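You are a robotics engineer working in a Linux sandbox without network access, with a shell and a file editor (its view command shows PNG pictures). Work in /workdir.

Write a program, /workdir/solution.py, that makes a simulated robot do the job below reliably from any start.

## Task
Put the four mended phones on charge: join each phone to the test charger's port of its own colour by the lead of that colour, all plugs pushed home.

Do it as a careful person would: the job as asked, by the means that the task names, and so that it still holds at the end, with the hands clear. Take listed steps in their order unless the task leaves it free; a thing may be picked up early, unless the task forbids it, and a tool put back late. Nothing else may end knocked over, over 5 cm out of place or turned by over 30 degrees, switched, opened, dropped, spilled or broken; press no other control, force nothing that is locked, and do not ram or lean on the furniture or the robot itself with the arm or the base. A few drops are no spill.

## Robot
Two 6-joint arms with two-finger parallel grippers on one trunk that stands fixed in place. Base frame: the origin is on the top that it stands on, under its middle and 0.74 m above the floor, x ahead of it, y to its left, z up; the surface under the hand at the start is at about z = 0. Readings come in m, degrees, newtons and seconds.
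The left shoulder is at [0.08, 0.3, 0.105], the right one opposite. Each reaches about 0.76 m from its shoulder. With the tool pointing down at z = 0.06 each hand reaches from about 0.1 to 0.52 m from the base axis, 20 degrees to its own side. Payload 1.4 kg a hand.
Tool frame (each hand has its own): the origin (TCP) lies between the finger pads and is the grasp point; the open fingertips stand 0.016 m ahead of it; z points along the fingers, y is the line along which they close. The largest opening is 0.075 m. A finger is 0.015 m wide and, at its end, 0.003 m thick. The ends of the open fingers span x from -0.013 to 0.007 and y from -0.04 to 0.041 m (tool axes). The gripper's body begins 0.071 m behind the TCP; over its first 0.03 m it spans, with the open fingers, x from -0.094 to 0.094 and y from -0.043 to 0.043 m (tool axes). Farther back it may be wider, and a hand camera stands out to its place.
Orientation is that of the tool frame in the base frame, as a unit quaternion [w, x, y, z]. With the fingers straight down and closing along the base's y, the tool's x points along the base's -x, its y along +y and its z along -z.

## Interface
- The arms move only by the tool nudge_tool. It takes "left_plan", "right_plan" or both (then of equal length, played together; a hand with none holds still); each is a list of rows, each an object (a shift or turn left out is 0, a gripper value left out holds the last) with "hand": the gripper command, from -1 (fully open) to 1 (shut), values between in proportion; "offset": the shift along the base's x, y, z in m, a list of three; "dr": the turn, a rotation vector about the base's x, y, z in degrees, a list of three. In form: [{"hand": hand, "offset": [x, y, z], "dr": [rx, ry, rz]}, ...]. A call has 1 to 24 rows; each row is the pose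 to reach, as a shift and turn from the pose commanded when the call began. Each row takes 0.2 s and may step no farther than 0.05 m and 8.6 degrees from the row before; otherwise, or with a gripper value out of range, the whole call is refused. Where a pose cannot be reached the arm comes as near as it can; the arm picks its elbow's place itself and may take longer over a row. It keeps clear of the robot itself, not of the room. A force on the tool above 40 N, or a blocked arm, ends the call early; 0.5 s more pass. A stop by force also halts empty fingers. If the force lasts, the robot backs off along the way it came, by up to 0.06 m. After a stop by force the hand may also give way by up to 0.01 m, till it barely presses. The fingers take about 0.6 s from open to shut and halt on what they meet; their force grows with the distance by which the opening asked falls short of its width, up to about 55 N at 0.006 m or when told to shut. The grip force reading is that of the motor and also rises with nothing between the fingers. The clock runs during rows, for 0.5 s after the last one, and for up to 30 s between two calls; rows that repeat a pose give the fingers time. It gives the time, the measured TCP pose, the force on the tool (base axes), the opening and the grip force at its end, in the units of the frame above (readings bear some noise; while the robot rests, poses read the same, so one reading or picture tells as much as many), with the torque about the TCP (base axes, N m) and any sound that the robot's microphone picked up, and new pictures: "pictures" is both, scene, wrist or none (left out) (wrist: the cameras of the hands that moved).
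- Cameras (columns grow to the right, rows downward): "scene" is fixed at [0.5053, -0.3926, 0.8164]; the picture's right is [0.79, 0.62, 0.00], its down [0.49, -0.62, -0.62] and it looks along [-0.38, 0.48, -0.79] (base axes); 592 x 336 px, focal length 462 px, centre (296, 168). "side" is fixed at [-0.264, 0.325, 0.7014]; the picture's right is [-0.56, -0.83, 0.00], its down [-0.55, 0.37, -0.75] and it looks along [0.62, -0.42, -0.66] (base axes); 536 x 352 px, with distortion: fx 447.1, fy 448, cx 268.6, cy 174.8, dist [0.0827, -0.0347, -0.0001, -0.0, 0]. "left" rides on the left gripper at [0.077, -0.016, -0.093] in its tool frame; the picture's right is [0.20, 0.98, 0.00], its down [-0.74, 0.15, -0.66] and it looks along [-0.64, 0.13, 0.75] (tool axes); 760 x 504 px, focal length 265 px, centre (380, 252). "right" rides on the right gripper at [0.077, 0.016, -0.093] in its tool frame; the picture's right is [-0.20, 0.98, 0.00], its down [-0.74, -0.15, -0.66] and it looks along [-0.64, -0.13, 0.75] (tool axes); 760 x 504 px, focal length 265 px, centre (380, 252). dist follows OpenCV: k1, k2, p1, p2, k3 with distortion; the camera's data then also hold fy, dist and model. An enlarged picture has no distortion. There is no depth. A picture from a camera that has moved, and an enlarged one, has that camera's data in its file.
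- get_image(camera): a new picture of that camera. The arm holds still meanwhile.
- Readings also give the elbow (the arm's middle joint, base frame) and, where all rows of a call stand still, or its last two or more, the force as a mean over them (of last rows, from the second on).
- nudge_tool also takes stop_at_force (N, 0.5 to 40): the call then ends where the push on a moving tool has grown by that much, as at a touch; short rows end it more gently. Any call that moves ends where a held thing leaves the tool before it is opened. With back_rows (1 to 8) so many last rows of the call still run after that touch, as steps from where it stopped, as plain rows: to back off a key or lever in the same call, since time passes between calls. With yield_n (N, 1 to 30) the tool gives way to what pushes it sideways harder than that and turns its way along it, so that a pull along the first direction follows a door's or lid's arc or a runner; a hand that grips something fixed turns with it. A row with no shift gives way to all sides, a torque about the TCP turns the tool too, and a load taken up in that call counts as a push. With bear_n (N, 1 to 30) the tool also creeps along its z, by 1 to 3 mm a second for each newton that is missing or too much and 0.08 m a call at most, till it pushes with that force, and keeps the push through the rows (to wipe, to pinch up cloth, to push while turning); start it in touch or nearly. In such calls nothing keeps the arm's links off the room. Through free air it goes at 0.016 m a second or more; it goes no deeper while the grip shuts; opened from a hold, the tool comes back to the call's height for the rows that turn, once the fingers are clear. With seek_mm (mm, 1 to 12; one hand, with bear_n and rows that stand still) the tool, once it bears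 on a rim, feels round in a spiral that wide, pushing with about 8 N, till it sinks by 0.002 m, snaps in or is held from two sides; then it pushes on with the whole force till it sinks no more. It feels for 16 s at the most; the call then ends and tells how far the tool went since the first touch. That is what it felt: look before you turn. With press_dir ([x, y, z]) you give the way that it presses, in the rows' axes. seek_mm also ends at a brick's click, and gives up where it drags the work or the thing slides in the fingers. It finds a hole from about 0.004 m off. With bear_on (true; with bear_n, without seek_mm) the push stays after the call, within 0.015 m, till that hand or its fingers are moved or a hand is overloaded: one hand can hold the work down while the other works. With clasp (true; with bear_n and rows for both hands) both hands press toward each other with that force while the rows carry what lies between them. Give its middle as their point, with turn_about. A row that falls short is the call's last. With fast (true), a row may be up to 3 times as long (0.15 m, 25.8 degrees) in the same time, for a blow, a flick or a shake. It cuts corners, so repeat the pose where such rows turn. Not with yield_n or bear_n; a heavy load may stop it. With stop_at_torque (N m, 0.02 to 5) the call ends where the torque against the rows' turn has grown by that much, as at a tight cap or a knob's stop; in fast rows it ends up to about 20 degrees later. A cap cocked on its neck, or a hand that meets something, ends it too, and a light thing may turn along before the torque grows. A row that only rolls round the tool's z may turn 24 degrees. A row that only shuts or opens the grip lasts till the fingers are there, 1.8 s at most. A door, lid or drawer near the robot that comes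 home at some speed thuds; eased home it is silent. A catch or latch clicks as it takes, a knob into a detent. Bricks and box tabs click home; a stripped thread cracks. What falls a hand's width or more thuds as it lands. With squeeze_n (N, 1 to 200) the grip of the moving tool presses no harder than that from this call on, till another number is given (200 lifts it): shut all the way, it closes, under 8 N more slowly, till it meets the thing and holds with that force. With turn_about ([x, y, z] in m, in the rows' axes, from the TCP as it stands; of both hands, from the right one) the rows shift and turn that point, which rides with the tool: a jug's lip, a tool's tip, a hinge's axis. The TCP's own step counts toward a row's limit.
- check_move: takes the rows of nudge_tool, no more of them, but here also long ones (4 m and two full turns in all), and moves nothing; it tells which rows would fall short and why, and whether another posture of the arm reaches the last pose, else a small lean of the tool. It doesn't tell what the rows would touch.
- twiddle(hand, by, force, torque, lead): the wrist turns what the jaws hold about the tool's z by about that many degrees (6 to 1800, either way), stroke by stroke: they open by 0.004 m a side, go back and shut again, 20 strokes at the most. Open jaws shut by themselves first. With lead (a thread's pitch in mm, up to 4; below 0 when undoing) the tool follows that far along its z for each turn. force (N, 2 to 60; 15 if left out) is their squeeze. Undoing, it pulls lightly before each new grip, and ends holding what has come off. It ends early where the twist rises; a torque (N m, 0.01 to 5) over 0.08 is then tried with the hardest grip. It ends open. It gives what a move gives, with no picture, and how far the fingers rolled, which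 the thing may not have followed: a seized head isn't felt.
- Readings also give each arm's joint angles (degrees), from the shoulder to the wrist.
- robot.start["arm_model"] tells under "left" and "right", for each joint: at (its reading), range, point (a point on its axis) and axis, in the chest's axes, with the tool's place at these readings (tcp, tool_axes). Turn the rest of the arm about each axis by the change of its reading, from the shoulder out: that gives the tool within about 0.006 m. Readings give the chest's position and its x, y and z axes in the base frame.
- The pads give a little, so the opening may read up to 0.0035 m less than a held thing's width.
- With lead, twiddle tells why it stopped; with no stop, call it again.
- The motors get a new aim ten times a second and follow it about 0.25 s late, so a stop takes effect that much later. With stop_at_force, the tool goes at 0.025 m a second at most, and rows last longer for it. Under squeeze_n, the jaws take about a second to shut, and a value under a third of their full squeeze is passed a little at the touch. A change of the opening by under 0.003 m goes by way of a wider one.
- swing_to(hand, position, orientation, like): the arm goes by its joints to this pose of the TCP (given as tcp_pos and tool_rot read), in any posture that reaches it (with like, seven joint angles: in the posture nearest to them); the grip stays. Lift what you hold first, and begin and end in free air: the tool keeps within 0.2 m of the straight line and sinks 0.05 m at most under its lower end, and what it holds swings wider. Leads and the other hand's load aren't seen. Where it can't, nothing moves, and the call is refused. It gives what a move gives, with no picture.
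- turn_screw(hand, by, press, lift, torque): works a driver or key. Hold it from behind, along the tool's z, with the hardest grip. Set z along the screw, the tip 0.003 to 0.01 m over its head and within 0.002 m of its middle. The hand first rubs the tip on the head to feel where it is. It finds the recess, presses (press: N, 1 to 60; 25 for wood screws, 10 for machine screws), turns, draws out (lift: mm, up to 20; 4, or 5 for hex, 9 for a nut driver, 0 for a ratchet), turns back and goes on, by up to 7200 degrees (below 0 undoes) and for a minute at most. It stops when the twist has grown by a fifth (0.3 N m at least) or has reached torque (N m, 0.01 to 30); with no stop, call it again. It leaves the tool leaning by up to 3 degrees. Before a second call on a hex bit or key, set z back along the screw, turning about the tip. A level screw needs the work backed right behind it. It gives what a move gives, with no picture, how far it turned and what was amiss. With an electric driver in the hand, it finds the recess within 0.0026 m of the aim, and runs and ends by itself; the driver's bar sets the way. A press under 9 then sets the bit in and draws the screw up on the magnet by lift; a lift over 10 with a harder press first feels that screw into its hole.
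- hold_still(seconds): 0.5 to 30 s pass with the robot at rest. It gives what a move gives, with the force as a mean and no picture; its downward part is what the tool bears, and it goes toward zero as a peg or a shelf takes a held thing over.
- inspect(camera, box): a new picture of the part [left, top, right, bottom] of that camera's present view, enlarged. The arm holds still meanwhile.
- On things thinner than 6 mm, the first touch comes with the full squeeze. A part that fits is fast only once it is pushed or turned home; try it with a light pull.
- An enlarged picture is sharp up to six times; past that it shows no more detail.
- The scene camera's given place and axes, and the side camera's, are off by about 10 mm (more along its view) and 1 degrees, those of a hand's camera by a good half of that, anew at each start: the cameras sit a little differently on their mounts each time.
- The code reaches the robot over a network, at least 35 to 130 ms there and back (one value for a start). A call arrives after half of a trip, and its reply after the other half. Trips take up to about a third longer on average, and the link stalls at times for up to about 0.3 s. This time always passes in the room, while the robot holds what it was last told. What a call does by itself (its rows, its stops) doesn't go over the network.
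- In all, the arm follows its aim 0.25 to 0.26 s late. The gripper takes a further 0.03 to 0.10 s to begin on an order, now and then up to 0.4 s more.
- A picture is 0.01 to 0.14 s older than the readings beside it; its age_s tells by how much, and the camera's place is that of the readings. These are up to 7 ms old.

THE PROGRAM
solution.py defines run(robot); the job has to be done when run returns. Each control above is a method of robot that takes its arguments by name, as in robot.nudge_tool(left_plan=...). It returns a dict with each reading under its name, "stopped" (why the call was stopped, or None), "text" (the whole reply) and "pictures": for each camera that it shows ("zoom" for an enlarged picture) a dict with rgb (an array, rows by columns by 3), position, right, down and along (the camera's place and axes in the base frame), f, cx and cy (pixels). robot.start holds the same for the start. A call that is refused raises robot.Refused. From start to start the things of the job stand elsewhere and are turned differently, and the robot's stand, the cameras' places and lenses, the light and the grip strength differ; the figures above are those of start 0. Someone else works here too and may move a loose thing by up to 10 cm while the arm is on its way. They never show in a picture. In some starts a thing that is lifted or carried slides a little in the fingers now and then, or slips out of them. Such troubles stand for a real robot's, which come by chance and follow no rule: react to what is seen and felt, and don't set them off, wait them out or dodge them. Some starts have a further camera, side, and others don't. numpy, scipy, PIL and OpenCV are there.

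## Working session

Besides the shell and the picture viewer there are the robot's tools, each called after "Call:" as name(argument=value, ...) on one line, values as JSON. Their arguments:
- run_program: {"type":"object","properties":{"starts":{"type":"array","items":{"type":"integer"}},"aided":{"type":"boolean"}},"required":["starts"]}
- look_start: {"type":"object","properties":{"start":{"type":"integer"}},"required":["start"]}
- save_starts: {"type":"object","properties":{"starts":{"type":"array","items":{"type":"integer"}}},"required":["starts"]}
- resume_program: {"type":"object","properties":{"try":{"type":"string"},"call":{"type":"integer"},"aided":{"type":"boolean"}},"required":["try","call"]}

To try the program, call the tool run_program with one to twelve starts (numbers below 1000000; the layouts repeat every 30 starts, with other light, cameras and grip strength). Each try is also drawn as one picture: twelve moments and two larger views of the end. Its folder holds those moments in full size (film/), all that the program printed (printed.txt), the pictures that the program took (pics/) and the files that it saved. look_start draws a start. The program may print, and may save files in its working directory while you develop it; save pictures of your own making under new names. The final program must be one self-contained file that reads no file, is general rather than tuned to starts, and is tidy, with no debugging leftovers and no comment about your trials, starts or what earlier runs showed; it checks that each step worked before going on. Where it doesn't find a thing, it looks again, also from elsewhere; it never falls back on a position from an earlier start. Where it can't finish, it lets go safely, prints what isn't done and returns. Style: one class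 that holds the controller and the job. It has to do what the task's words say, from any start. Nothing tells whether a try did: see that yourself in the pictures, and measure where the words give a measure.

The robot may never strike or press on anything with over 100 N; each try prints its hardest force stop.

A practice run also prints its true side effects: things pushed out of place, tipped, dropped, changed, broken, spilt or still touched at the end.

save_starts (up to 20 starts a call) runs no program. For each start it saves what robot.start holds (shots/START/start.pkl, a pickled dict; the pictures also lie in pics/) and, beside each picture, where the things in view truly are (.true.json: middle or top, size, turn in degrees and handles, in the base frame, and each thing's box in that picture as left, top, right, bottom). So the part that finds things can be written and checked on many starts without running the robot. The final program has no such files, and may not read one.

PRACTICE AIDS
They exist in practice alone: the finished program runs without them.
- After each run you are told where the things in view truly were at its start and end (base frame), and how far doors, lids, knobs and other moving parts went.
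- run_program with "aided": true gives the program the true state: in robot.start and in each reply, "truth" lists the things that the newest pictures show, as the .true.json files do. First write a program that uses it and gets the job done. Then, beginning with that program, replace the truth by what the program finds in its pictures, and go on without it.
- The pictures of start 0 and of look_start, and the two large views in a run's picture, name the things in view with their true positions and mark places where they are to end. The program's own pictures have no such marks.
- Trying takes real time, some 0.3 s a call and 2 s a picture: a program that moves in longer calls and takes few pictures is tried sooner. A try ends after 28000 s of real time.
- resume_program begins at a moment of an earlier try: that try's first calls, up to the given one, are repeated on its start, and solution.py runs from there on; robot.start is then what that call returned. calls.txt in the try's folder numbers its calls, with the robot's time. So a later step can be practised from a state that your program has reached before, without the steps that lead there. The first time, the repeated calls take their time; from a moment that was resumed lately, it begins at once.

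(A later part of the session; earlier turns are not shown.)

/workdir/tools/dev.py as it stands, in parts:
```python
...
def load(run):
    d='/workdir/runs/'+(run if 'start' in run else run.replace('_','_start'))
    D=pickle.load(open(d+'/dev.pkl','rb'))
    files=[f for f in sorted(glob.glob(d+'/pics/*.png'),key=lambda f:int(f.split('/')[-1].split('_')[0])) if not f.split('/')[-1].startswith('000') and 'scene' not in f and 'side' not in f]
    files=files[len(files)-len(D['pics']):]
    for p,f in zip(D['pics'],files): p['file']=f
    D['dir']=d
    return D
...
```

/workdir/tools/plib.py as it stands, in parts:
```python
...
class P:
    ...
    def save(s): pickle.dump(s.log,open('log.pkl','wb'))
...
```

View /workdir/runs/052_start368/film.png

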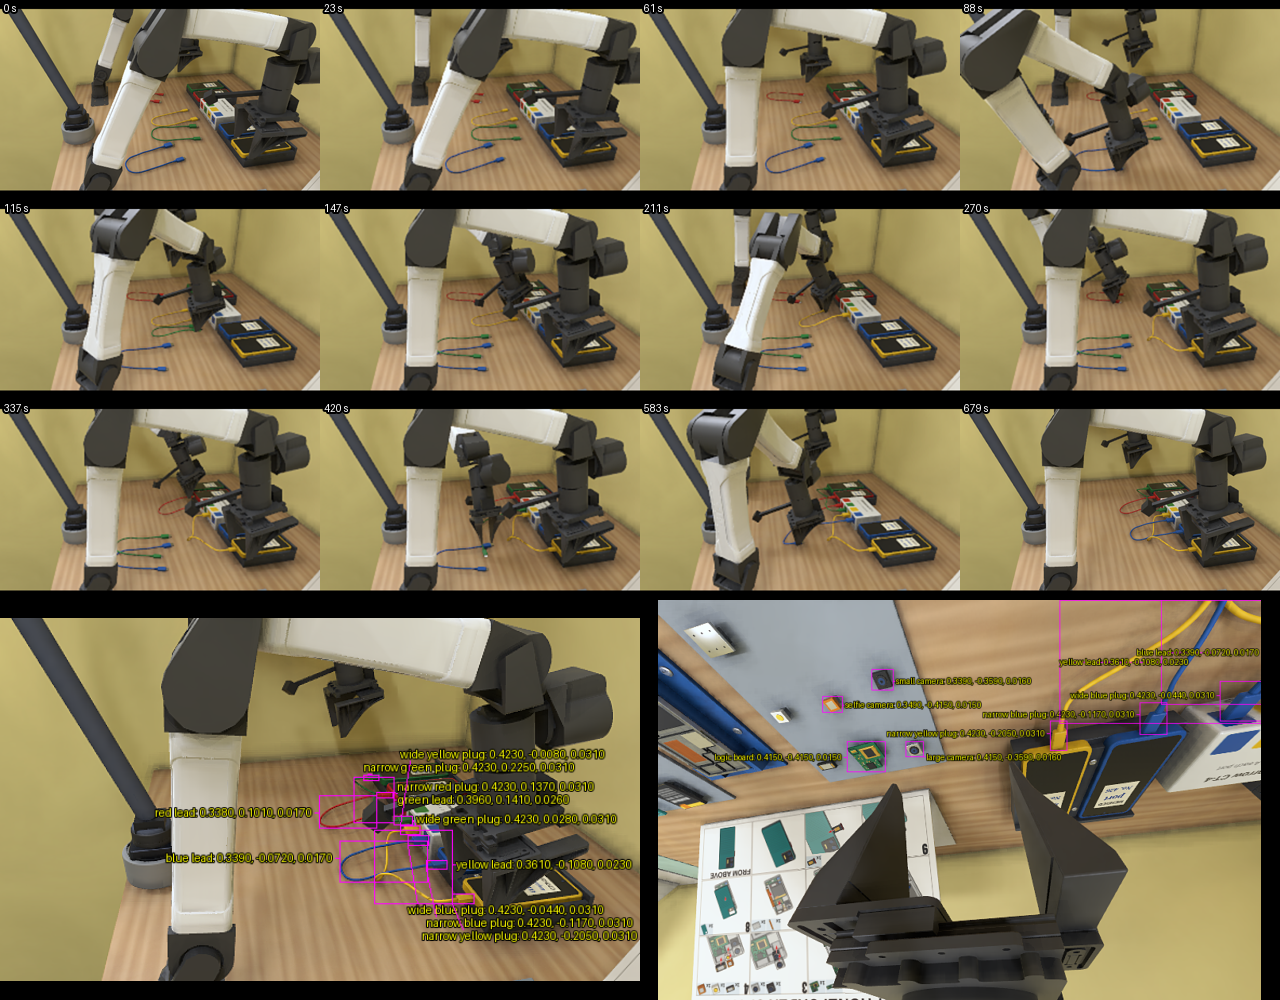

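Call:
run_program(starts=[392,395,400,416,390,402,407,409,417,385,388,389])

```text
start 392: the program ran to its end; ended at 747 s after 370 calls; force stops 0; side effects: none; picture: runs/053_start392/film.png
truly, at the start (base frame, m): green lead middle [0.324, -0.101, 0.007]; wide green plug middle [0.394, -0.041, 0.004], turned -71.0 degrees; narrow green plug middle [0.417, -0.109, 0.004], turned -71.0 degrees; red lead middle [0.286, 0.2, 0.004]; wide red plug middle [0.377, 0.184, 0.005], turned -77.0 degrees; narrow red plug middle [0.363, 0.256, 0.004], turned -76.0 degrees; blue lead middle [0.231, -0.11, 0.002]; wide blue plug middle [0.311, -0.06, 0.004], turned -81.0 degrees; narrow blue plug middle [0.323, -0.131, 0.004], turned -81.0 degrees; yellow lead middle [0.265, 0.12, 0.004]; wide yellow plug middle [0.322, 0.041, 0.004], turned -124.0 degrees; narrow yellow plug middle [0.355, 0.106, 0.004], turned -120.0 degrees; large camera middle [0.415, -0.359, 0.016], turned -86.0 degrees; small camera middle [0.339, -0.359, 0.016], turned -90.0 degrees; green phone middle [0.509, 0.225, 0.031], turned -90.0 degrees; logic board middle [0.415, -0.415, 0.015], turned -86.0 degrees
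truly, at the end (base frame, m): green lead middle [0.361, 0.129, 0.024]; wide green plug middle [0.423, 0.028, 0.031], turned -90.0 degrees; narrow green plug middle [0.423, 0.225, 0.031], turned -90.0 degrees; red lead middle [0.338, 0.101, 0.019]; wide red plug middle [0.423, 0.064, 0.031], turned -90.0 degrees; narrow red plug middle [0.423, 0.137, 0.031], turned -90.0 degrees; blue lead middle [0.338, -0.08, 0.017]; wide blue plug middle [0.423, -0.044, 0.031], turned -90.0 degrees; narrow blue plug middle [0.423, -0.117, 0.031], turned -90.0 degrees; yellow lead middle [0.379, -0.122, 0.023]; wide yellow plug middle [0.423, -0.008, 0.031], turned -90.0 degrees; narrow yellow plug middle [0.423, -0.205, 0.031], turned -90.0 degrees; small camera middle [0.339, -0.359, 0.016], turned -90.0 degrees; large camera middle [0.415, -0.359, 0.016], turned -86.0 degrees; selfie camera middle [0.349, -0.415, 0.015], turned -85.0 degrees; logic board middle [0.415, -0.415, 0.015], turned -86.0 degrees
All four phones are on charge.

start 395: the program ran to its end; ended at 660 s after 324 calls; force stops 0; side effects: none; picture: runs/053_start395/film.png
truly, at the start (base frame, m): green lead middle [0.319, -0.069, 0.002]; wide green plug middle [0.393, -0.011, 0.004], turned -74.0 degrees; narrow green plug middle [0.413, -0.08, 0.004], turned -74.0 degrees; red lead middle [0.328, 0.189, 0.002]; wide red plug middle [0.411, 0.144, 0.004], turned -95.0 degrees; narrow red plug middle [0.418, 0.216, 0.004], turned -95.0 degrees; blue lead middle [0.285, -0.284, 0.002]; wide blue plug middle [0.335, -0.207, 0.004], turned -52.0 degrees; narrow blue plug middle [0.379, -0.264, 0.004], turned -52.0 degrees; yellow lead middle [0.26, 0.059, 0.002]; wide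 yellow plug middle [0.353, 0.074, 0.004], turned -59.0 degrees; narrow yellow plug middle [0.316, 0.135, 0.004], turned -59.0 degrees; large camera middle [0.415, -0.359, 0.016], turned -86.0 degrees; small camera middle [0.339, -0.359, 0.016], turned -90.0 degrees; green phone middle [0.509, 0.225, 0.031], turned -90.0 degrees; logic board middle [0.415, -0.415, 0.015], turned -86.0 degrees
truly, at the end (base frame, m): green lead middle [0.359, 0.128, 0.023]; wide green plug middle [0.423, 0.028, 0.031], turned -90.0 degrees; narrow green plug middle [0.423, 0.225, 0.031], turned -90.0 degrees; red lead middle [0.337, 0.099, 0.022]; wide red plug middle [0.423, 0.064, 0.031], turned -90.0 degrees; narrow red plug middle [0.423, 0.137, 0.031], turned -90.0 degrees; blue lead middle [0.338, -0.075, 0.016]; wide blue plug middle [0.423, -0.044, 0.031], turned -90.0 degrees; narrow blue plug middle [0.423, -0.117, 0.031], turned -90.0 degrees; yellow lead middle [0.365, -0.12, 0.024]; wide yellow plug middle [0.423, -0.008, 0.031], turned -90.0 degrees; narrow yellow plug middle [0.423, -0.205, 0.031], turned -90.0 degrees; small camera middle [0.339, -0.359, 0.016], turned -90.0 degrees; large camera middle [0.415, -0.359, 0.016], turned -86.0 degrees; selfie camera middle [0.349, -0.415, 0.015], turned -85.0 degrees; logic board middle [0.415, -0.415, 0.015], turned -86.0 degrees
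All four phones are on charge.

start 400: the program ran to its end; ended at 748 s after 373 calls; force stops 0; side effects: none; picture: runs/053_start400/film.png
truly, at the start (base frame, m): green lead middle [0.257, -0.038, 0.004]; wide green plug middle [0.342, -0.051, 0.004], turned -124.0 degrees; narrow green plug middle [0.324, -0.108, 0.004], turned -116.0 degrees; red lead middle [0.23, 0.187, 0.002]; wide red plug middle [0.324, 0.182, 0.004], turned -70.0 degrees; narrow red plug middle [0.299, 0.249, 0.004], turned -70.0 degrees; blue lead middle [0.285, -0.163, 0.002]; wide blue plug middle [0.379, -0.159, 0.004], turned -110.0 degrees; narrow blue plug middle [0.355, -0.226, 0.004], turned -110.0 degrees; yellow lead middle [0.301, 0.03, 0.004]; wide yellow plug middle [0.386, 0.0, 0.005], turned -87.0 degrees; narrow yellow plug middle [0.389, 0.07, 0.004], turned -86.0 degrees; large camera middle [0.415, -0.359, 0.016], turned -86.0 degrees; small camera middle [0.339, -0.359, 0.016], turned -90.0 degrees; green phone middle [0.509, 0.225, 0.031], turned -90.0 degrees; logic board middle [0.415, -0.415, 0.015], turned -86.0 degrees
truly, at the end (base frame, m): green lead middle [0.357, 0.131, 0.025]; wide green plug middle [0.423, 0.028, 0.031], turned -90.0 degrees; narrow green plug middle [0.423, 0.225, 0.031], turned -90.0 degrees; red lead middle [0.339, 0.103, 0.016]; wide red plug middle [0.423, 0.064, 0.031], turned -90.0 degrees; narrow red plug middle [0.423, 0.137, 0.031], turned -90.0 degrees; blue lead middle [0.339, -0.072, 0.017]; wide blue plug middle [0.423, -0.044, 0.031], turned -90.0 degrees; narrow blue plug middle [0.423, -0.117, 0.031], turned -90.0 degrees; yellow lead middle [0.361, -0.107, 0.023]; wide yellow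 plug middle [0.423, -0.008, 0.031], turned -90.0 degrees; narrow yellow plug middle [0.423, -0.205, 0.031], turned -90.0 degrees; large camera middle [0.415, -0.359, 0.016], turned -86.0 degrees; small camera middle [0.339, -0.359, 0.016], turned -90.0 degrees; logic board middle [0.415, -0.415, 0.015], turned -86.0 degrees; selfie camera middle [0.349, -0.415, 0.015], turned -85.0 degrees
All four phones are on charge.

start 416: the program ran to its end; ended at 869 s after 442 calls; force stops 0; side effects: none; picture: runs/053_start416/film.png
truly, at the start (base frame, m): green lead middle [0.272, -0.011, 0.004]; wide green plug middle [0.366, -0.011, 0.005], turned -112.0 degrees; narrow green plug middle [0.338, -0.078, 0.004], turned -112.0 degrees; red lead middle [0.232, 0.235, 0.002]; wide red plug middle [0.318, 0.195, 0.004], turned -92.0 degrees; narrow red plug middle [0.32, 0.267, 0.004], turned -92.0 degrees; blue lead middle [0.178, -0.126, 0.002]; wide blue plug middle [0.273, -0.118, 0.004], turned -108.0 degrees; narrow blue plug middle [0.251, -0.187, 0.004], turned -108.0 degrees; yellow lead middle [0.277, 0.051, 0.003]; wide yellow plug middle [0.37, 0.064, 0.004], turned -61.0 degrees; narrow yellow plug middle [0.334, 0.125, 0.004], turned -60.0 degrees; large camera middle [0.415, -0.359, 0.016], turned -86.0 degrees; small camera middle [0.339, -0.359, 0.016], turned -90.0 degrees; green phone middle [0.509, 0.225, 0.031], turned -90.0 degrees; logic board middle [0.415, -0.415, 0.015], turned -86.0 degrees
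truly, at the end (base frame, m): green lead middle [0.361, 0.136, 0.019]; wide green plug middle [0.423, 0.028, 0.031], turned -90.0 degrees; narrow green plug middle [0.423, 0.225, 0.031], turned -90.0 degrees; red lead middle [0.338, 0.102, 0.019]; wide red plug middle [0.423, 0.064, 0.031], turned -90.0 degrees; narrow red plug middle [0.423, 0.137, 0.031], turned -90.0 degrees; blue lead middle [0.339, -0.072, 0.016]; wide blue plug middle [0.423, -0.044, 0.031], turned -90.0 degrees; narrow blue plug middle [0.423, -0.117, 0.03], turned -90.0 degrees; yellow lead middle [0.36, -0.108, 0.023]; wide yellow plug middle [0.423, -0.008, 0.031], turned -90.0 degrees; narrow yellow plug middle [0.423, -0.205, 0.031], turned -90.0 degrees; small camera middle [0.339, -0.359, 0.016], turned -90.0 degrees; large camera middle [0.415, -0.359, 0.016], turned -86.0 degrees; selfie camera middle [0.349, -0.415, 0.015], turned -85.0 degrees; logic board middle [0.415, -0.415, 0.015], turned -86.0 degrees
All four phones are on charge.

start 390: the program ran to its end; ended at 668 s after 337 calls; force stops 0; side effects: none; picture: runs/053_start390/film.png
truly, at the start (base frame, m): green lead middle [0.271, -0.092, 0.002]; wide green plug middle [0.36, -0.061, 0.004], turned -93.0 degrees; narrow green plug middle [0.356, -0.133, 0.004], turned -93.0 degrees; red lead middle [0.219, 0.275, 0.002]; wide red plug middle [0.277, 0.201, 0.004], turned -119.0 degrees; narrow red plug middle [0.312, 0.264, 0.004], turned -119.0 degrees; blue lead middle [0.177, -0.024, 0.003]; wide blue plug middle [0.271, -0.019, 0.004], turned -110.0 degrees; narrow blue plug middle [0.248, -0.085, 0.004], turned -109.0 degrees; yellow lead middle [0.194, 0.145, 0.002];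 wide yellow plug middle [0.252, 0.071, 0.004], turned -120.0 degrees; narrow yellow plug middle [0.287, 0.134, 0.004], turned -120.0 degrees; green phone middle [0.459, 0.275, 0.031], turned -90.0 degrees; large camera middle [0.365, -0.309, 0.016], turned -86.0 degrees; logic board middle [0.365, -0.365, 0.015], turned -86.0 degrees; red phone middle [0.459, 0.187, 0.031], turned -90.0 degrees
truly, at the end (base frame, m): green lead middle [0.315, 0.19, 0.021]; wide green plug middle [0.373, 0.078, 0.031], turned -90.0 degrees; narrow green plug middle [0.373, 0.275, 0.031], turned -90.0 degrees; red lead middle [0.289, 0.152, 0.016]; wide red plug middle [0.373, 0.114, 0.031], turned -90.0 degrees; narrow red plug middle [0.373, 0.187, 0.031], turned -90.0 degrees; blue lead middle [0.288, -0.03, 0.018]; wide blue plug middle [0.373, 0.006, 0.031], turned -90.0 degrees; narrow blue plug middle [0.373, -0.067, 0.031], turned -90.0 degrees; yellow lead middle [0.312, -0.059, 0.023]; wide yellow plug middle [0.373, 0.042, 0.031], turned -90.0 degrees; narrow yellow plug middle [0.373, -0.155, 0.031], turned -90.0 degrees; large camera middle [0.365, -0.309, 0.016], turned -86.0 degrees; logic board middle [0.365, -0.365, 0.015], turned -86.0 degrees; small camera middle [0.289, -0.309, 0.016], turned -90.0 degrees; selfie camera middle [0.299, -0.365, 0.015], turned -85.0 degrees
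All four phones are on charge.

start 402: the program ran to its end; ended at 661 s after 336 calls; force stops 0; side effects: none; picture: runs/053_start402/film.png
truly, at the start (base frame, m): green lead middle [0.197, -0.03, 0.002]; wide green plug middle [0.262, 0.037, 0.004], turned -67.0 degrees; narrow green plug middle [0.291, -0.029, 0.004], turned -67.0 degrees; red lead middle [0.201, 0.282, 0.002]; wide red plug middle [0.274, 0.222, 0.004], turned -106.0 degrees; narrow red plug middle [0.294, 0.291, 0.004], turned -106.0 degrees; blue lead middle [0.192, -0.164, 0.002]; wide blue plug middle [0.272, -0.113, 0.004], turned -80.0 degrees; narrow blue plug middle [0.284, -0.184, 0.004], turned -80.0 degrees; yellow lead middle [0.256, 0.095, 0.002]; wide yellow plug middle [0.332, 0.032, 0.004], turned -101.0 degrees; narrow yellow plug middle [0.345, 0.103, 0.004], turned -101.0 degrees; green phone middle [0.459, 0.275, 0.031], turned -90.0 degrees; large camera middle [0.365, -0.309, 0.016], turned -86.0 degrees; logic board middle [0.365, -0.365, 0.015], turned -86.0 degrees; red phone middle [0.459, 0.187, 0.031], turned -90.0 degrees
truly, at the end (base frame, m): green lead middle [0.306, 0.184, 0.025]; wide green plug middle [0.373, 0.078, 0.031], turned -90.0 degrees; narrow green plug middle [0.373, 0.275, 0.031], turned -90.0 degrees; red lead middle [0.289, 0.153, 0.016]; wide red plug middle [0.373, 0.114, 0.031], turned -90.0 degrees; narrow red plug middle [0.373, 0.187, 0.031], turned -90.0 degrees; blue lead middle [0.287, -0.028, 0.021]; wide blue plug middle [0.373, 0.006, 0.031], turned -90.0 degrees; narrow blue plug middle [0.373, -0.067, 0.031], turned -90.0 degrees; yellow lead middle [0.313, -0.056, 0.023]; wide yellow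 plug middle [0.373, 0.042, 0.031], turned -90.0 degrees; narrow yellow plug middle [0.373, -0.155, 0.031], turned -90.0 degrees; large camera middle [0.365, -0.309, 0.016], turned -86.0 degrees; logic board middle [0.365, -0.365, 0.015], turned -86.0 degrees; green phone middle [0.459, 0.275, 0.031], turned -90.0 degrees; small camera middle [0.289, -0.309, 0.016], turned -90.0 degrees
All four phones are on charge.

start 407: the program ran to its end; ended at 807 s after 417 calls; force stops 0; side effects: none; picture: runs/053_start407/film.png
truly, at the start (base frame, m): green lead middle [0.226, 0.071, 0.002]; wide green plug middle [0.32, 0.063, 0.004], turned -117.0 degrees; narrow green plug middle [0.287, -0.001, 0.004], turned -117.0 degrees; red lead middle [0.202, 0.29, 0.004]; wide red plug middle [0.293, 0.267, 0.005], turned -80.0 degrees; narrow red plug middle [0.282, 0.339, 0.004], turned -82.0 degrees; blue lead middle [0.248, -0.123, 0.002]; wide blue plug middle [0.316, -0.057, 0.004], turned -68.0 degrees; narrow blue plug middle [0.342, -0.124, 0.004], turned -68.0 degrees; yellow lead middle [0.228, 0.238, 0.002]; wide yellow plug middle [0.279, 0.158, 0.004], turned -125.0 degrees; narrow yellow plug middle [0.32, 0.217, 0.004], turned -125.0 degrees; green phone middle [0.459, 0.325, 0.031], turned -90.0 degrees; logic board middle [0.365, -0.315, 0.015], turned -86.0 degrees; large camera middle [0.365, -0.259, 0.016], turned -86.0 degrees; red phone middle [0.459, 0.237, 0.031], turned -90.0 degrees
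truly, at the end (base frame, m): green lead middle [0.309, 0.231, 0.023]; wide green plug middle [0.373, 0.128, 0.031], turned -90.0 degrees; narrow green plug middle [0.373, 0.325, 0.031], turned -90.0 degrees; red lead middle [0.288, 0.202, 0.019]; wide red plug middle [0.373, 0.164, 0.031], turned -90.0 degrees; narrow red plug middle [0.373, 0.237, 0.031], turned -90.0 degrees; blue lead middle [0.287, 0.021, 0.019]; wide blue plug middle [0.373, 0.056, 0.031], turned -90.0 degrees; narrow blue plug middle [0.373, -0.017, 0.031], turned -90.0 degrees; yellow lead middle [0.311, -0.008, 0.023]; wide yellow plug middle [0.373, 0.092, 0.031], turned -90.0 degrees; narrow yellow plug middle [0.373, -0.104, 0.03], turned -92.0 degrees; logic board middle [0.365, -0.315, 0.015], turned -86.0 degrees; green phone middle [0.459, 0.325, 0.031], turned -90.0 degrees; large camera middle [0.365, -0.259, 0.016], turned -86.0 degrees; earpiece middle [0.365, -0.371, 0.015], turned -89.0 degrees
All four phones are on charge.

start 409: the program ran to its end; ended at 642 s after 320 calls; force stops 0; side effects: none; picture: runs/053_start409/film.png
truly, at the start (base frame, m): green lead middle [0.212, -0.027, 0.002]; wide green plug middle [0.282, 0.036, 0.004], turned -71.0 degrees; narrow green plug middle [0.306, -0.032, 0.004], turned -71.0 degrees; red lead middle [0.195, 0.29, 0.002]; wide red plug middle [0.252, 0.214, 0.004], turned -120.0 degrees; narrow red plug middle [0.288, 0.276, 0.004], turned -120.0 degrees; blue lead middle [0.19, -0.123, 0.002]; wide blue plug middle [0.273, -0.077, 0.004], turned -83.0 degrees; narrow blue plug middle [0.281, -0.148, 0.004], turned -83.0 degrees; yellow lead middle [0.26, 0.114, 0.002]; wide yellow plug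 middle [0.354, 0.11, 0.004], turned -70.0 degrees; narrow yellow plug middle [0.329, 0.178, 0.004], turned -70.0 degrees; green phone middle [0.459, 0.275, 0.031], turned -90.0 degrees; large camera middle [0.365, -0.309, 0.016], turned -86.0 degrees; logic board middle [0.365, -0.365, 0.015], turned -86.0 degrees; red phone middle [0.459, 0.187, 0.031], turned -90.0 degrees
truly, at the end (base frame, m): green lead middle [0.306, 0.182, 0.025]; wide green plug middle [0.373, 0.078, 0.031], turned -90.0 degrees; narrow green plug middle [0.373, 0.275, 0.031], turned -90.0 degrees; red lead middle [0.289, 0.153, 0.016]; wide red plug middle [0.373, 0.114, 0.031], turned -90.0 degrees; narrow red plug middle [0.373, 0.187, 0.031], turned -90.0 degrees; blue lead middle [0.287, -0.028, 0.02]; wide blue plug middle [0.373, 0.006, 0.031], turned -90.0 degrees; narrow blue plug middle [0.373, -0.067, 0.031], turned -90.0 degrees; yellow lead middle [0.312, -0.058, 0.023]; wide yellow plug middle [0.373, 0.042, 0.031], turned -90.0 degrees; narrow yellow plug middle [0.373, -0.155, 0.031], turned -90.0 degrees; large camera middle [0.365, -0.309, 0.016], turned -86.0 degrees; logic board middle [0.365, -0.365, 0.015], turned -86.0 degrees; green phone middle [0.459, 0.275, 0.031], turned -90.0 degrees; small camera middle [0.289, -0.309, 0.016], turned -90.0 degrees
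All four phones are on charge.

start 417: the program ran to its end; ended at 828 s after 408 calls; force stops 0; side effects: none; picture: runs/053_start417/film.png
truly, at the start (base frame, m): green lead middle [0.251, -0.093, 0.004]; wide green plug middle [0.328, -0.03, 0.004], turned -68.0 degrees; narrow green plug middle [0.34, -0.108, 0.004], turned -75.0 degrees; red lead middle [0.246, 0.115, 0.004]; wide red plug middle [0.332, 0.078, 0.004], turned -90.0 degrees; narrow red plug middle [0.332, 0.15, 0.004], turned -90.0 degrees; blue lead middle [0.293, -0.147, 0.002]; wide blue plug middle [0.386, -0.168, 0.004], turned -125.0 degrees; narrow blue plug middle [0.343, -0.227, 0.004], turned -124.0 degrees; yellow lead middle [0.265, 0.064, 0.002]; wide yellow plug middle [0.357, 0.043, 0.004], turned -80.0 degrees; narrow yellow plug middle [0.345, 0.114, 0.004], turned -80.0 degrees; large camera middle [0.415, -0.359, 0.016], turned -86.0 degrees; small camera middle [0.339, -0.359, 0.016], turned -90.0 degrees; green phone middle [0.509, 0.225, 0.031], turned -90.0 degrees; logic board middle [0.415, -0.415, 0.015], turned -86.0 degrees
truly, at the end (base frame, m): green lead middle [0.36, 0.13, 0.024]; wide green plug middle [0.423, 0.028, 0.031], turned -90.0 degrees; narrow green plug middle [0.423, 0.225, 0.031], turned -90.0 degrees; red lead middle [0.339, 0.092, 0.017]; wide red plug middle [0.423, 0.064, 0.031], turned -90.0 degrees; narrow red plug middle [0.423, 0.137, 0.031], turned -90.0 degrees; blue lead middle [0.337, -0.081, 0.019]; wide blue plug middle [0.423, -0.044, 0.031], turned -90.0 degrees; narrow blue plug middle [0.423, -0.117, 0.031], turned -90.0 degrees; yellow lead middle [0.361, -0.114, 0.023]; wide yellow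 plug middle [0.423, -0.008, 0.031], turned -90.0 degrees; narrow yellow plug middle [0.423, -0.205, 0.031], turned -90.0 degrees; small camera middle [0.339, -0.359, 0.016], turned -90.0 degrees; large camera middle [0.415, -0.359, 0.016], turned -86.0 degrees; selfie camera middle [0.349, -0.415, 0.015], turned -85.0 degrees; logic board middle [0.415, -0.415, 0.015], turned -86.0 degrees
All four phones are on charge.

start 385: the program ran to its end; ended at 696 s after 343 calls; force stops 0; side effects: none; picture: runs/053_start385/film.png
truly, at the start (base frame, m): green lead middle [0.197, -0.014, 0.002]; wide green plug middle [0.291, -0.019, 0.004], turned -116.0 degrees; narrow green plug middle [0.259, -0.084, 0.004], turned -116.0 degrees; red lead middle [0.199, 0.188, 0.002]; wide red plug middle [0.285, 0.148, 0.004], turned -92.0 degrees; narrow red plug middle [0.287, 0.22, 0.004], turned -92.0 degrees; blue lead middle [0.202, -0.224, 0.002]; wide blue plug middle [0.259, -0.149, 0.004], turned -60.0 degrees; narrow blue plug middle [0.295, -0.212, 0.004], turned -60.0 degrees; yellow lead middle [0.261, 0.084, 0.002]; wide yellow plug middle [0.35, 0.053, 0.004], turned -86.0 degrees; narrow yellow plug middle [0.345, 0.125, 0.004], turned -86.0 degrees; green phone middle [0.459, 0.225, 0.031], turned -90.0 degrees; large camera middle [0.365, -0.359, 0.016], turned -86.0 degrees; yellow phone middle [0.459, -0.205, 0.031], turned -90.0 degrees; small camera middle [0.289, -0.359, 0.016], turned -90.0 degrees
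truly, at the end (base frame, m): green lead middle [0.31, 0.132, 0.023]; wide green plug middle [0.373, 0.028, 0.031], turned -90.0 degrees; narrow green plug middle [0.373, 0.225, 0.031], turned -90.0 degrees; red lead middle [0.289, 0.095, 0.017]; wide red plug middle [0.373, 0.064, 0.031], turned -90.0 degrees; narrow red plug middle [0.373, 0.137, 0.031], turned -90.0 degrees; blue lead middle [0.288, -0.085, 0.016]; wide blue plug middle [0.373, -0.044, 0.031], turned -90.0 degrees; narrow blue plug middle [0.373, -0.117, 0.031], turned -90.0 degrees; yellow lead middle [0.308, -0.111, 0.026]; wide yellow plug middle [0.373, -0.008, 0.031], turned -90.0 degrees; narrow yellow plug middle [0.373, -0.205, 0.03], turned -90.0 degrees; large camera middle [0.365, -0.359, 0.016], turned -86.0 degrees; green phone middle [0.459, 0.225, 0.031], turned -90.0 degrees; small camera middle [0.289, -0.359, 0.016], turned -90.0 degrees; logic board middle [0.365, -0.415, 0.015], turned -86.0 degrees
All four phones are on charge.

start 388: the program ran to its end; ended at 722 s after 353 calls; force stops 0; side effects: none; picture: runs/053_start388/film.png
truly, at the start (base frame, m): green lead middle [0.27, -0.07, 0.002]; wide green plug middle [0.357, -0.034, 0.004], turned -90.0 degrees; narrow green plug middle [0.356, -0.106, 0.004], turned -90.0 degrees; red lead middle [0.3, 0.25, 0.002]; wide red plug middle [0.391, 0.225, 0.004], turned -82.0 degrees; narrow red plug middle [0.382, 0.296, 0.004], turned -82.0 degrees; blue lead middle [0.294, -0.23, 0.002]; wide blue plug middle [0.375, -0.181, 0.004], turned -81.0 degrees; narrow blue plug middle [0.386, -0.252, 0.004], turned -81.0 degrees; yellow lead middle [0.325, 0.156, 0.002]; wide yellow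 plug middle [0.374, 0.076, 0.004], turned -126.0 degrees; narrow yellow plug middle [0.416, 0.134, 0.004], turned -126.0 degrees; large camera middle [0.415, -0.359, 0.016], turned -86.0 degrees; small camera middle [0.339, -0.359, 0.016], turned -90.0 degrees; green phone middle [0.509, 0.225, 0.031], turned -90.0 degrees; logic board middle [0.415, -0.415, 0.015], turned -86.0 degrees
truly, at the end (base frame, m): green lead middle [0.357, 0.134, 0.026]; wide green plug middle [0.423, 0.028, 0.031], turned -90.0 degrees; narrow green plug middle [0.423, 0.225, 0.031], turned -90.0 degrees; red lead middle [0.339, 0.103, 0.016]; wide red plug middle [0.423, 0.064, 0.031], turned -90.0 degrees; narrow red plug middle [0.423, 0.137, 0.031], turned -90.0 degrees; blue lead middle [0.339, -0.072, 0.017]; wide blue plug middle [0.423, -0.044, 0.031], turned -90.0 degrees; narrow blue plug middle [0.423, -0.117, 0.031], turned -90.0 degrees; yellow lead middle [0.361, -0.107, 0.023]; wide yellow plug middle [0.423, -0.008, 0.031], turned -90.0 degrees; narrow yellow plug middle [0.423, -0.205, 0.031], turned -90.0 degrees; large camera middle [0.415, -0.359, 0.016], turned -86.0 degrees; small camera middle [0.339, -0.359, 0.016], turned -90.0 degrees; selfie camera middle [0.349, -0.415, 0.015], turned -85.0 degrees; logic board middle [0.415, -0.415, 0.015], turned -86.0 degrees
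All four phones are on charge.

start 389: the program ran to its end; ended at 651 s after 311 calls; force stops 0; side effects: none; picture: runs/053_start389/film.png
truly, at the start (base frame, m): green lead middle [0.306, -0.051, 0.002]; wide green plug middle [0.393, -0.015, 0.004], turned -90.0 degrees; narrow green plug middle [0.392, -0.087, 0.004], turned -90.0 degrees; red lead middle [0.276, 0.223, 0.002]; wide red plug middle [0.366, 0.196, 0.004], turned -84.0 degrees; narrow red plug middle [0.358, 0.268, 0.004], turned -84.0 degrees; blue lead middle [0.24, -0.152, 0.002]; wide blue plug middle [0.33, -0.123, 0.004], turned -95.0 degrees; narrow blue plug middle [0.324, -0.195, 0.004], turned -95.0 degrees; yellow lead middle [0.223, 0.047, 0.002]; wide yellow plug middle [0.309, 0.008, 0.004], turned -92.0 degrees; narrow yellow plug middle [0.311, 0.08, 0.004], turned -92.0 degrees; large camera middle [0.415, -0.359, 0.016], turned -86.0 degrees; small camera middle [0.339, -0.359, 0.016], turned -90.0 degrees; green phone middle [0.509, 0.225, 0.031], turned -90.0 degrees; logic board middle [0.415, -0.415, 0.015], turned -86.0 degrees
truly, at the end (base frame, m): green lead middle [0.357, 0.131, 0.025]; wide green plug middle [0.423, 0.028, 0.031], turned -90.0 degrees; narrow green plug middle [0.423, 0.225, 0.031], turned -90.0 degrees; red lead middle [0.339, 0.103, 0.016]; wide red plug middle [0.423, 0.064, 0.031], turned -90.0 degrees; narrow red plug middle [0.423, 0.137, 0.031], turned -90.0 degrees; blue lead middle [0.338, -0.08, 0.018]; wide blue plug middle [0.423, -0.044, 0.031], turned -90.0 degrees; narrow blue plug middle [0.423, -0.117, 0.031], turned -90.0 degrees; yellow lead middle [0.361, -0.109, 0.024]; wide yellow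 plug middle [0.423, -0.008, 0.031], turned -90.0 degrees; narrow yellow plug middle [0.423, -0.205, 0.031], turned -90.0 degrees; small camera middle [0.339, -0.359, 0.016], turned -90.0 degrees; large camera middle [0.415, -0.359, 0.016], turned -86.0 degrees; selfie camera middle [0.349, -0.415, 0.015], turned -85.0 degrees; logic board middle [0.415, -0.415, 0.015], turned -86.0 degrees
All four phones are on charge.
```

```bash
cd /workdir && ls runs/053_start407 runs/053_start407/film | head -40; echo; head -c 1500 runs/053_start407/calls.txt; echo; echo ....; tail -n 5 runs/053_start407/calls.txt | cut -c1-300; echo; cat runs/053_start407/printed.txt | head; ls runs/053_start407/pics | tail -8
```

```text
runs/053_start407:
calls.txt
film
film.png
pics
printed.txt
solution.py

runs/053_start407/film:
00_0s.png
01_24s.png
02_71s.png
03_96s.png
04_144s.png
05_182s.png
06_260s.png
07_324s.png
08_455s.png
09_567s.png
10_737s.png
11_807s.png

1 2.8 s nudge_tool
2 2.9 s inspect
3 5.3 s nudge_tool
4 5.4 s inspect
5 8.1 s nudge_tool
6 8.2 s inspect
7 8.4 s inspect
8 11.1 s nudge_tool
9 11.2 s inspect
10 11.6 s inspect
11 15.3 s nudge_tool
12 15.5 s inspect
13 16.0 s inspect
14 18.8 s nudge_tool
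15 18.9 s inspect
16 19.2 s inspect
17 21.5 s nudge_tool
18 24.3 s nudge_tool
19 24.4 s inspect
20 26.7 s nudge_tool
21 26.8 s inspect
22 29.2 s nudge_tool
23 29.3 s inspect
24 32.2 s nudge_tool
25 32.3 s inspect
26 32.6 s inspect
27 35.3 s nudge_tool
28 35.4 s inspect
29 35.6 s inspect
30 39.3 s nudge_tool
31 39.4 s inspect
32 39.7 s inspect
33 42.7 s nudge_tool
34 42.8 s inspect
35 43.0 s inspect
36 47.1 s nudge_tool
37 47.2 s get_image
38 50.4 s nudge_tool
39 50.5 s get_image
40 55.2 s nudge_tool
41 57.8 s nudge_tool
42 58.0 s get_image
43 64.0 s nudge_tool
44 67.0 s nudge_tool
45 67.1 s get_image
46 71.1 s nudge_tool
47 75.5 s nudge_tool
48 75.7 s inspect
49 78.6 s nudge_tool
50 81.0 s nudge_tool
51 81.1 s inspect
52 84.6 s nudge_tool
53 86.6 s nudge_tool
54 86.7 s inspect
55 88.8 s nudge_tool
56 91.3 s nudge_tool
57 96.3 s nudge_tool
58 98.1 s nudge_tool
59 99.5 s nudge_tool
60 101.9 s nudge_tool
61 104.5 s nudge_tool
62 104.6 s get_image
63 109.7 s nudge_tool
64 109.8 s get_image
65 113.4 s nudge_tool
66 113.5 s get_image
67 118.4 s nudge_tool
68 118.5 s inspect
69 121.2 s nudge_tool
70 123.4 s nudge_tool
71 123.5 s inspect
72 125.5 s nudge_tool
73 127.9 s nudge_tool
74 131.3 s nudge_tool
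75 133.1 s nudge_tool
76 134.9 s
....
413 798.7 s nudge_tool
414 798.8 s inspect
415 801.7 s nudge_tool
416 801.8 s inspect
417 806.7 s nudge_tool

All four phones are on charge.
460_zoom.json
460_zoom.png
462_zoom.json
462_zoom.png
464_zoom.json
464_zoom.png
466_zoom.json
466_zoom.png
```

View /workdir/runs/053_start407/film.png

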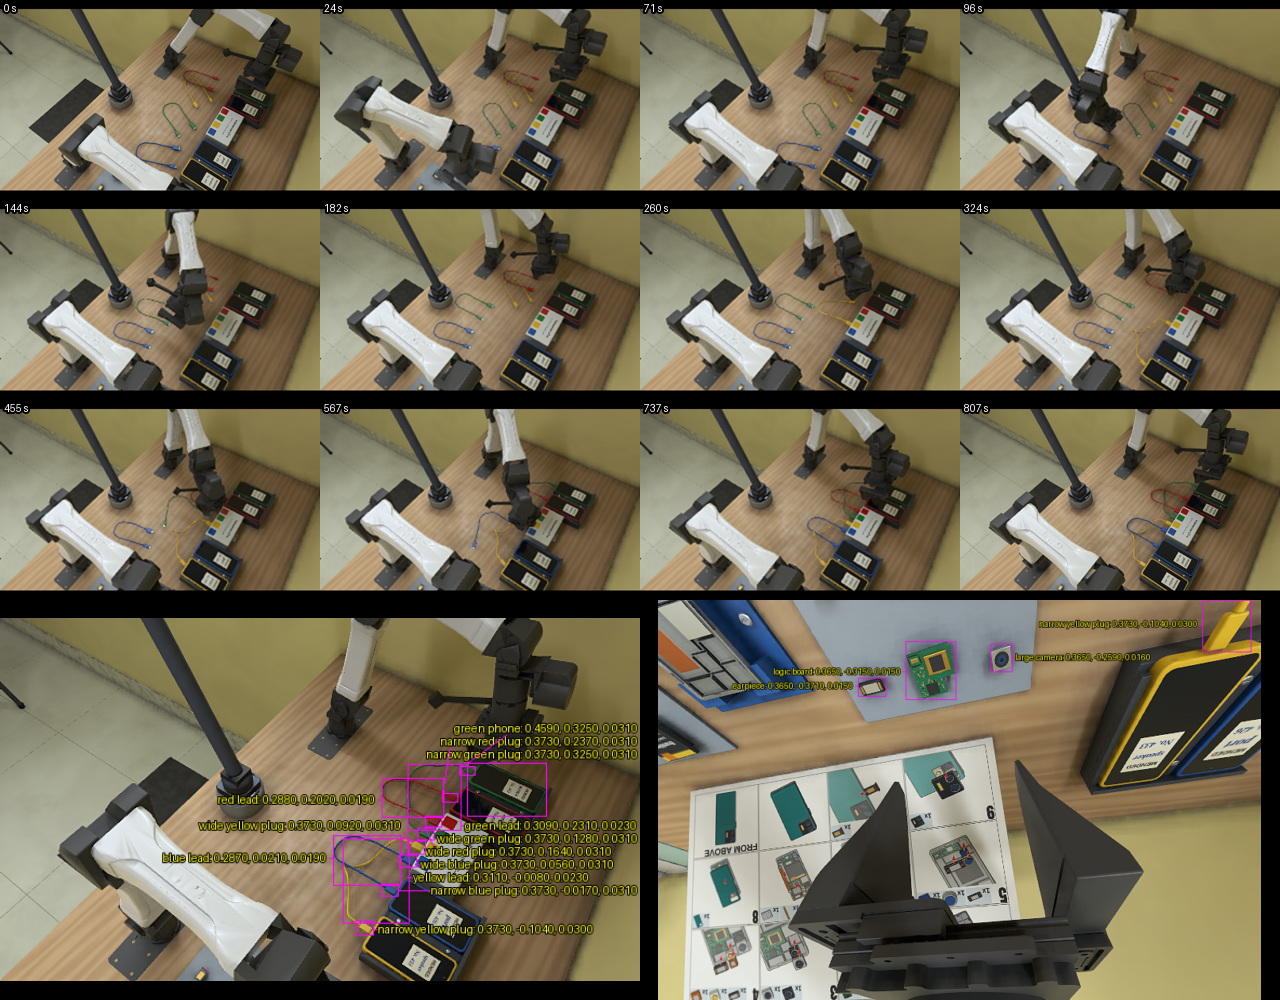

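```bash
cd /workdir && python3 - <<'E'
import json,glob,numpy as np
from PIL import Image, ImageDraw
P=np.array([0.378,-0.104,0.031])
tiles=[]
for j in sorted(glob.glob('runs/053_start407/pics/*_zoom.json')):
    d=json.load(open(j))
    try:
        v=P-np.array(d['position']); z=v@np.array(d['along'])
    except Exception as e:
        print(d.keys()); break
    if z<=0: continue
    u=d['cx']+d['f']*(v@np.array(d['right']))/z; w=d['cy']+d['f']*(v@np.array(d['down']))/z
    im=Image.open(j[:-5]+'.png')
    if 0<u<im.width and 0<w<im.height: tiles.append((j,im,round(z,3)))
print([(t[0][-13:-10],t[2]) for t in tiles])
sel=tiles[-4:]
W=Image.new('RGB',(1280,900))
for i,(j,im,z) in enumerate(sel):
    im=im.convert('RGB'); im.thumbnail((640,450)); ImageDraw.Draw(im).text((4,4),j[-13:],fill='magenta'); W.paste(im,(640*(i%2),450*(i//2)))
W.save('scratch/c407.png')
E
```

```text
[('014', np.float64(0.318)), ('030', np.float64(0.236)), ('033', np.float64(0.245)), ('037', np.float64(0.181)), ('040', np.float64(0.187)), ('178', np.float64(0.175)), ('180', np.float64(0.165)), ('182', np.float64(0.161)), ('384', np.float64(0.176)), ('412', np.float64(0.175)), ('439', np.float64(0.179)), ('466', np.float64(0.176))]
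```

View /workdir/scratch/c407.png

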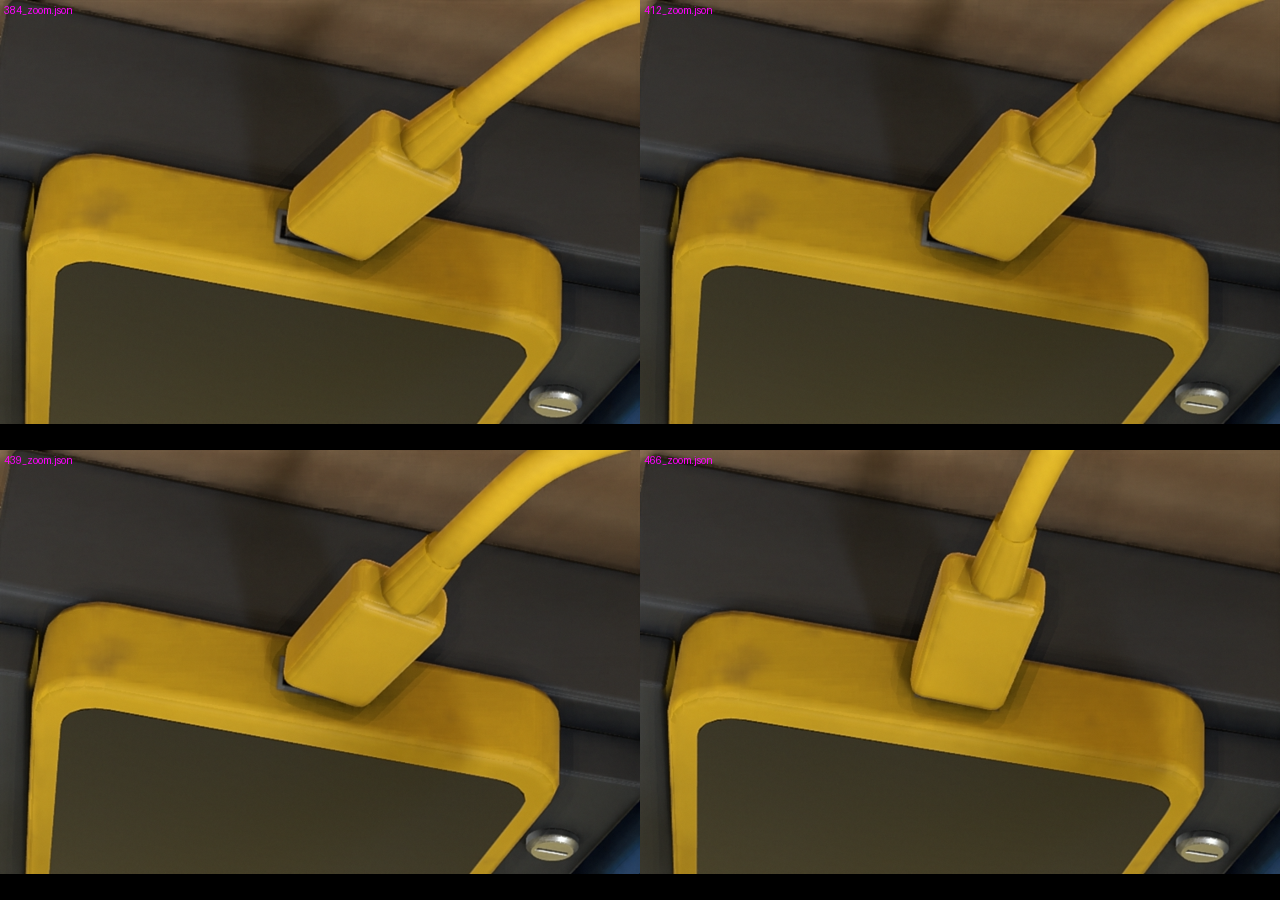

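```bash
cd /workdir && ls; ls src 2>/dev/null; grep -n "    def " solution.py | sed 's/ *def /:/' | cut -c1-110 | tail -75
```

```text
__pycache__
fin.py
mk.sh
pics
runs
scratch
shots
solution.py
src
start0
tools
a_geom.py
a_plan.py
b_vision.py
c_arm.py
d_job.py
e_plan.py
z_dev.py
1010::survey(self):
1026::fixtures(self, pic):
1040::spot_plugs(self, pic):
1062::note_plug(self, name, pose, score):
1072::forget(self, name):
1076::overlook(self, hand, x, y, least_tilt=0):
1086::looker(self, y):
1091::look_for(self, name, hand=None):
1098::trace(self, colour):
1105::find_missing(self):
1118::measure_plug(self, hand, name, plug, zoom, slack, touching=False):
1127::fit(seed, depth=0.003, roll=3, nod=1, weight=1.0):
1147::check_fork(self, pic, name, plug):
1158::sink(self, hand, place):
1163::lower(self, hand, pose, sink):
1172::pick(self, name, hand, tilt):
1200::disturb(self, colour):
1206::check_grip(self):
1211::nose(self):
1215::tool_for(self, pose, offset=(0, 0, 0)):
1219::track_held(self, pic):
1231::carry(self, *poses):
1243::let_go(self):
1250::put_down(self, place, shove=np.zeros(3)):
1263::tug(self, name):
1289::view_port(self, first):
1313::sight(self, port, pic, reach):
1322::line_up(self, port, offset):
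1346::push_home(self, port, offset, way, regardless):
1353::push(self, port):
1381::insert(self):
1405::skew(self, pic, name):
1413::is_loose(self, name):
1424::push_again(self, name):
1442::seat(self, name):
1446::takers(self, plug, tilt):
1457::grip_for(self, name, plug, place=None):
1466::side_of(self, name):
1473::depth(self, plug):
1477::span(self, colour):
1483::is_opposite(self, colour, other):
1488::is_crossed(self, colour):
1492::overlaps(self, upper, lower):
1496::headroom(self, colour, name, plug):
1503::seated(self):
1506::loose(self):
1509::ends(self, colour):
1513::shape(self, colour, ends=None):
1521::way_to(self, name, place):
1527::crowds(self, colour, name):
1534::overshoot(self, ends):
1539::blocks(self, other, colour):
1544::lane(self, colour):
1549::bother(self, colour):
1557::lead_order(self):
1563::cost(order):
1573::berths(self, colour):
1580::rate_berth(self, colour, berth, earlier, obstacles, is_next):
1601::first_step(self, name, berth, others):
1617::stopover(self, name, place):
1626::first_feasible(self, moves):
1639::lay_aside(self, colour, order, aside):
1663::holds(self, name, others):
1686::is_on_bench(self, pose):
1689::rate_tug(self, name, plug, hold, goal, others):
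1704::plan_tug(self, name):
1720::unhook(self, colours):
1733::next_move(self):
1756::make(self, name, berth):
1785::put_back(self):
1795::choose(self):
1812::rescue(self, move):
1824::check_plugs(self):
1843::work(self):
1860::run(self):
```

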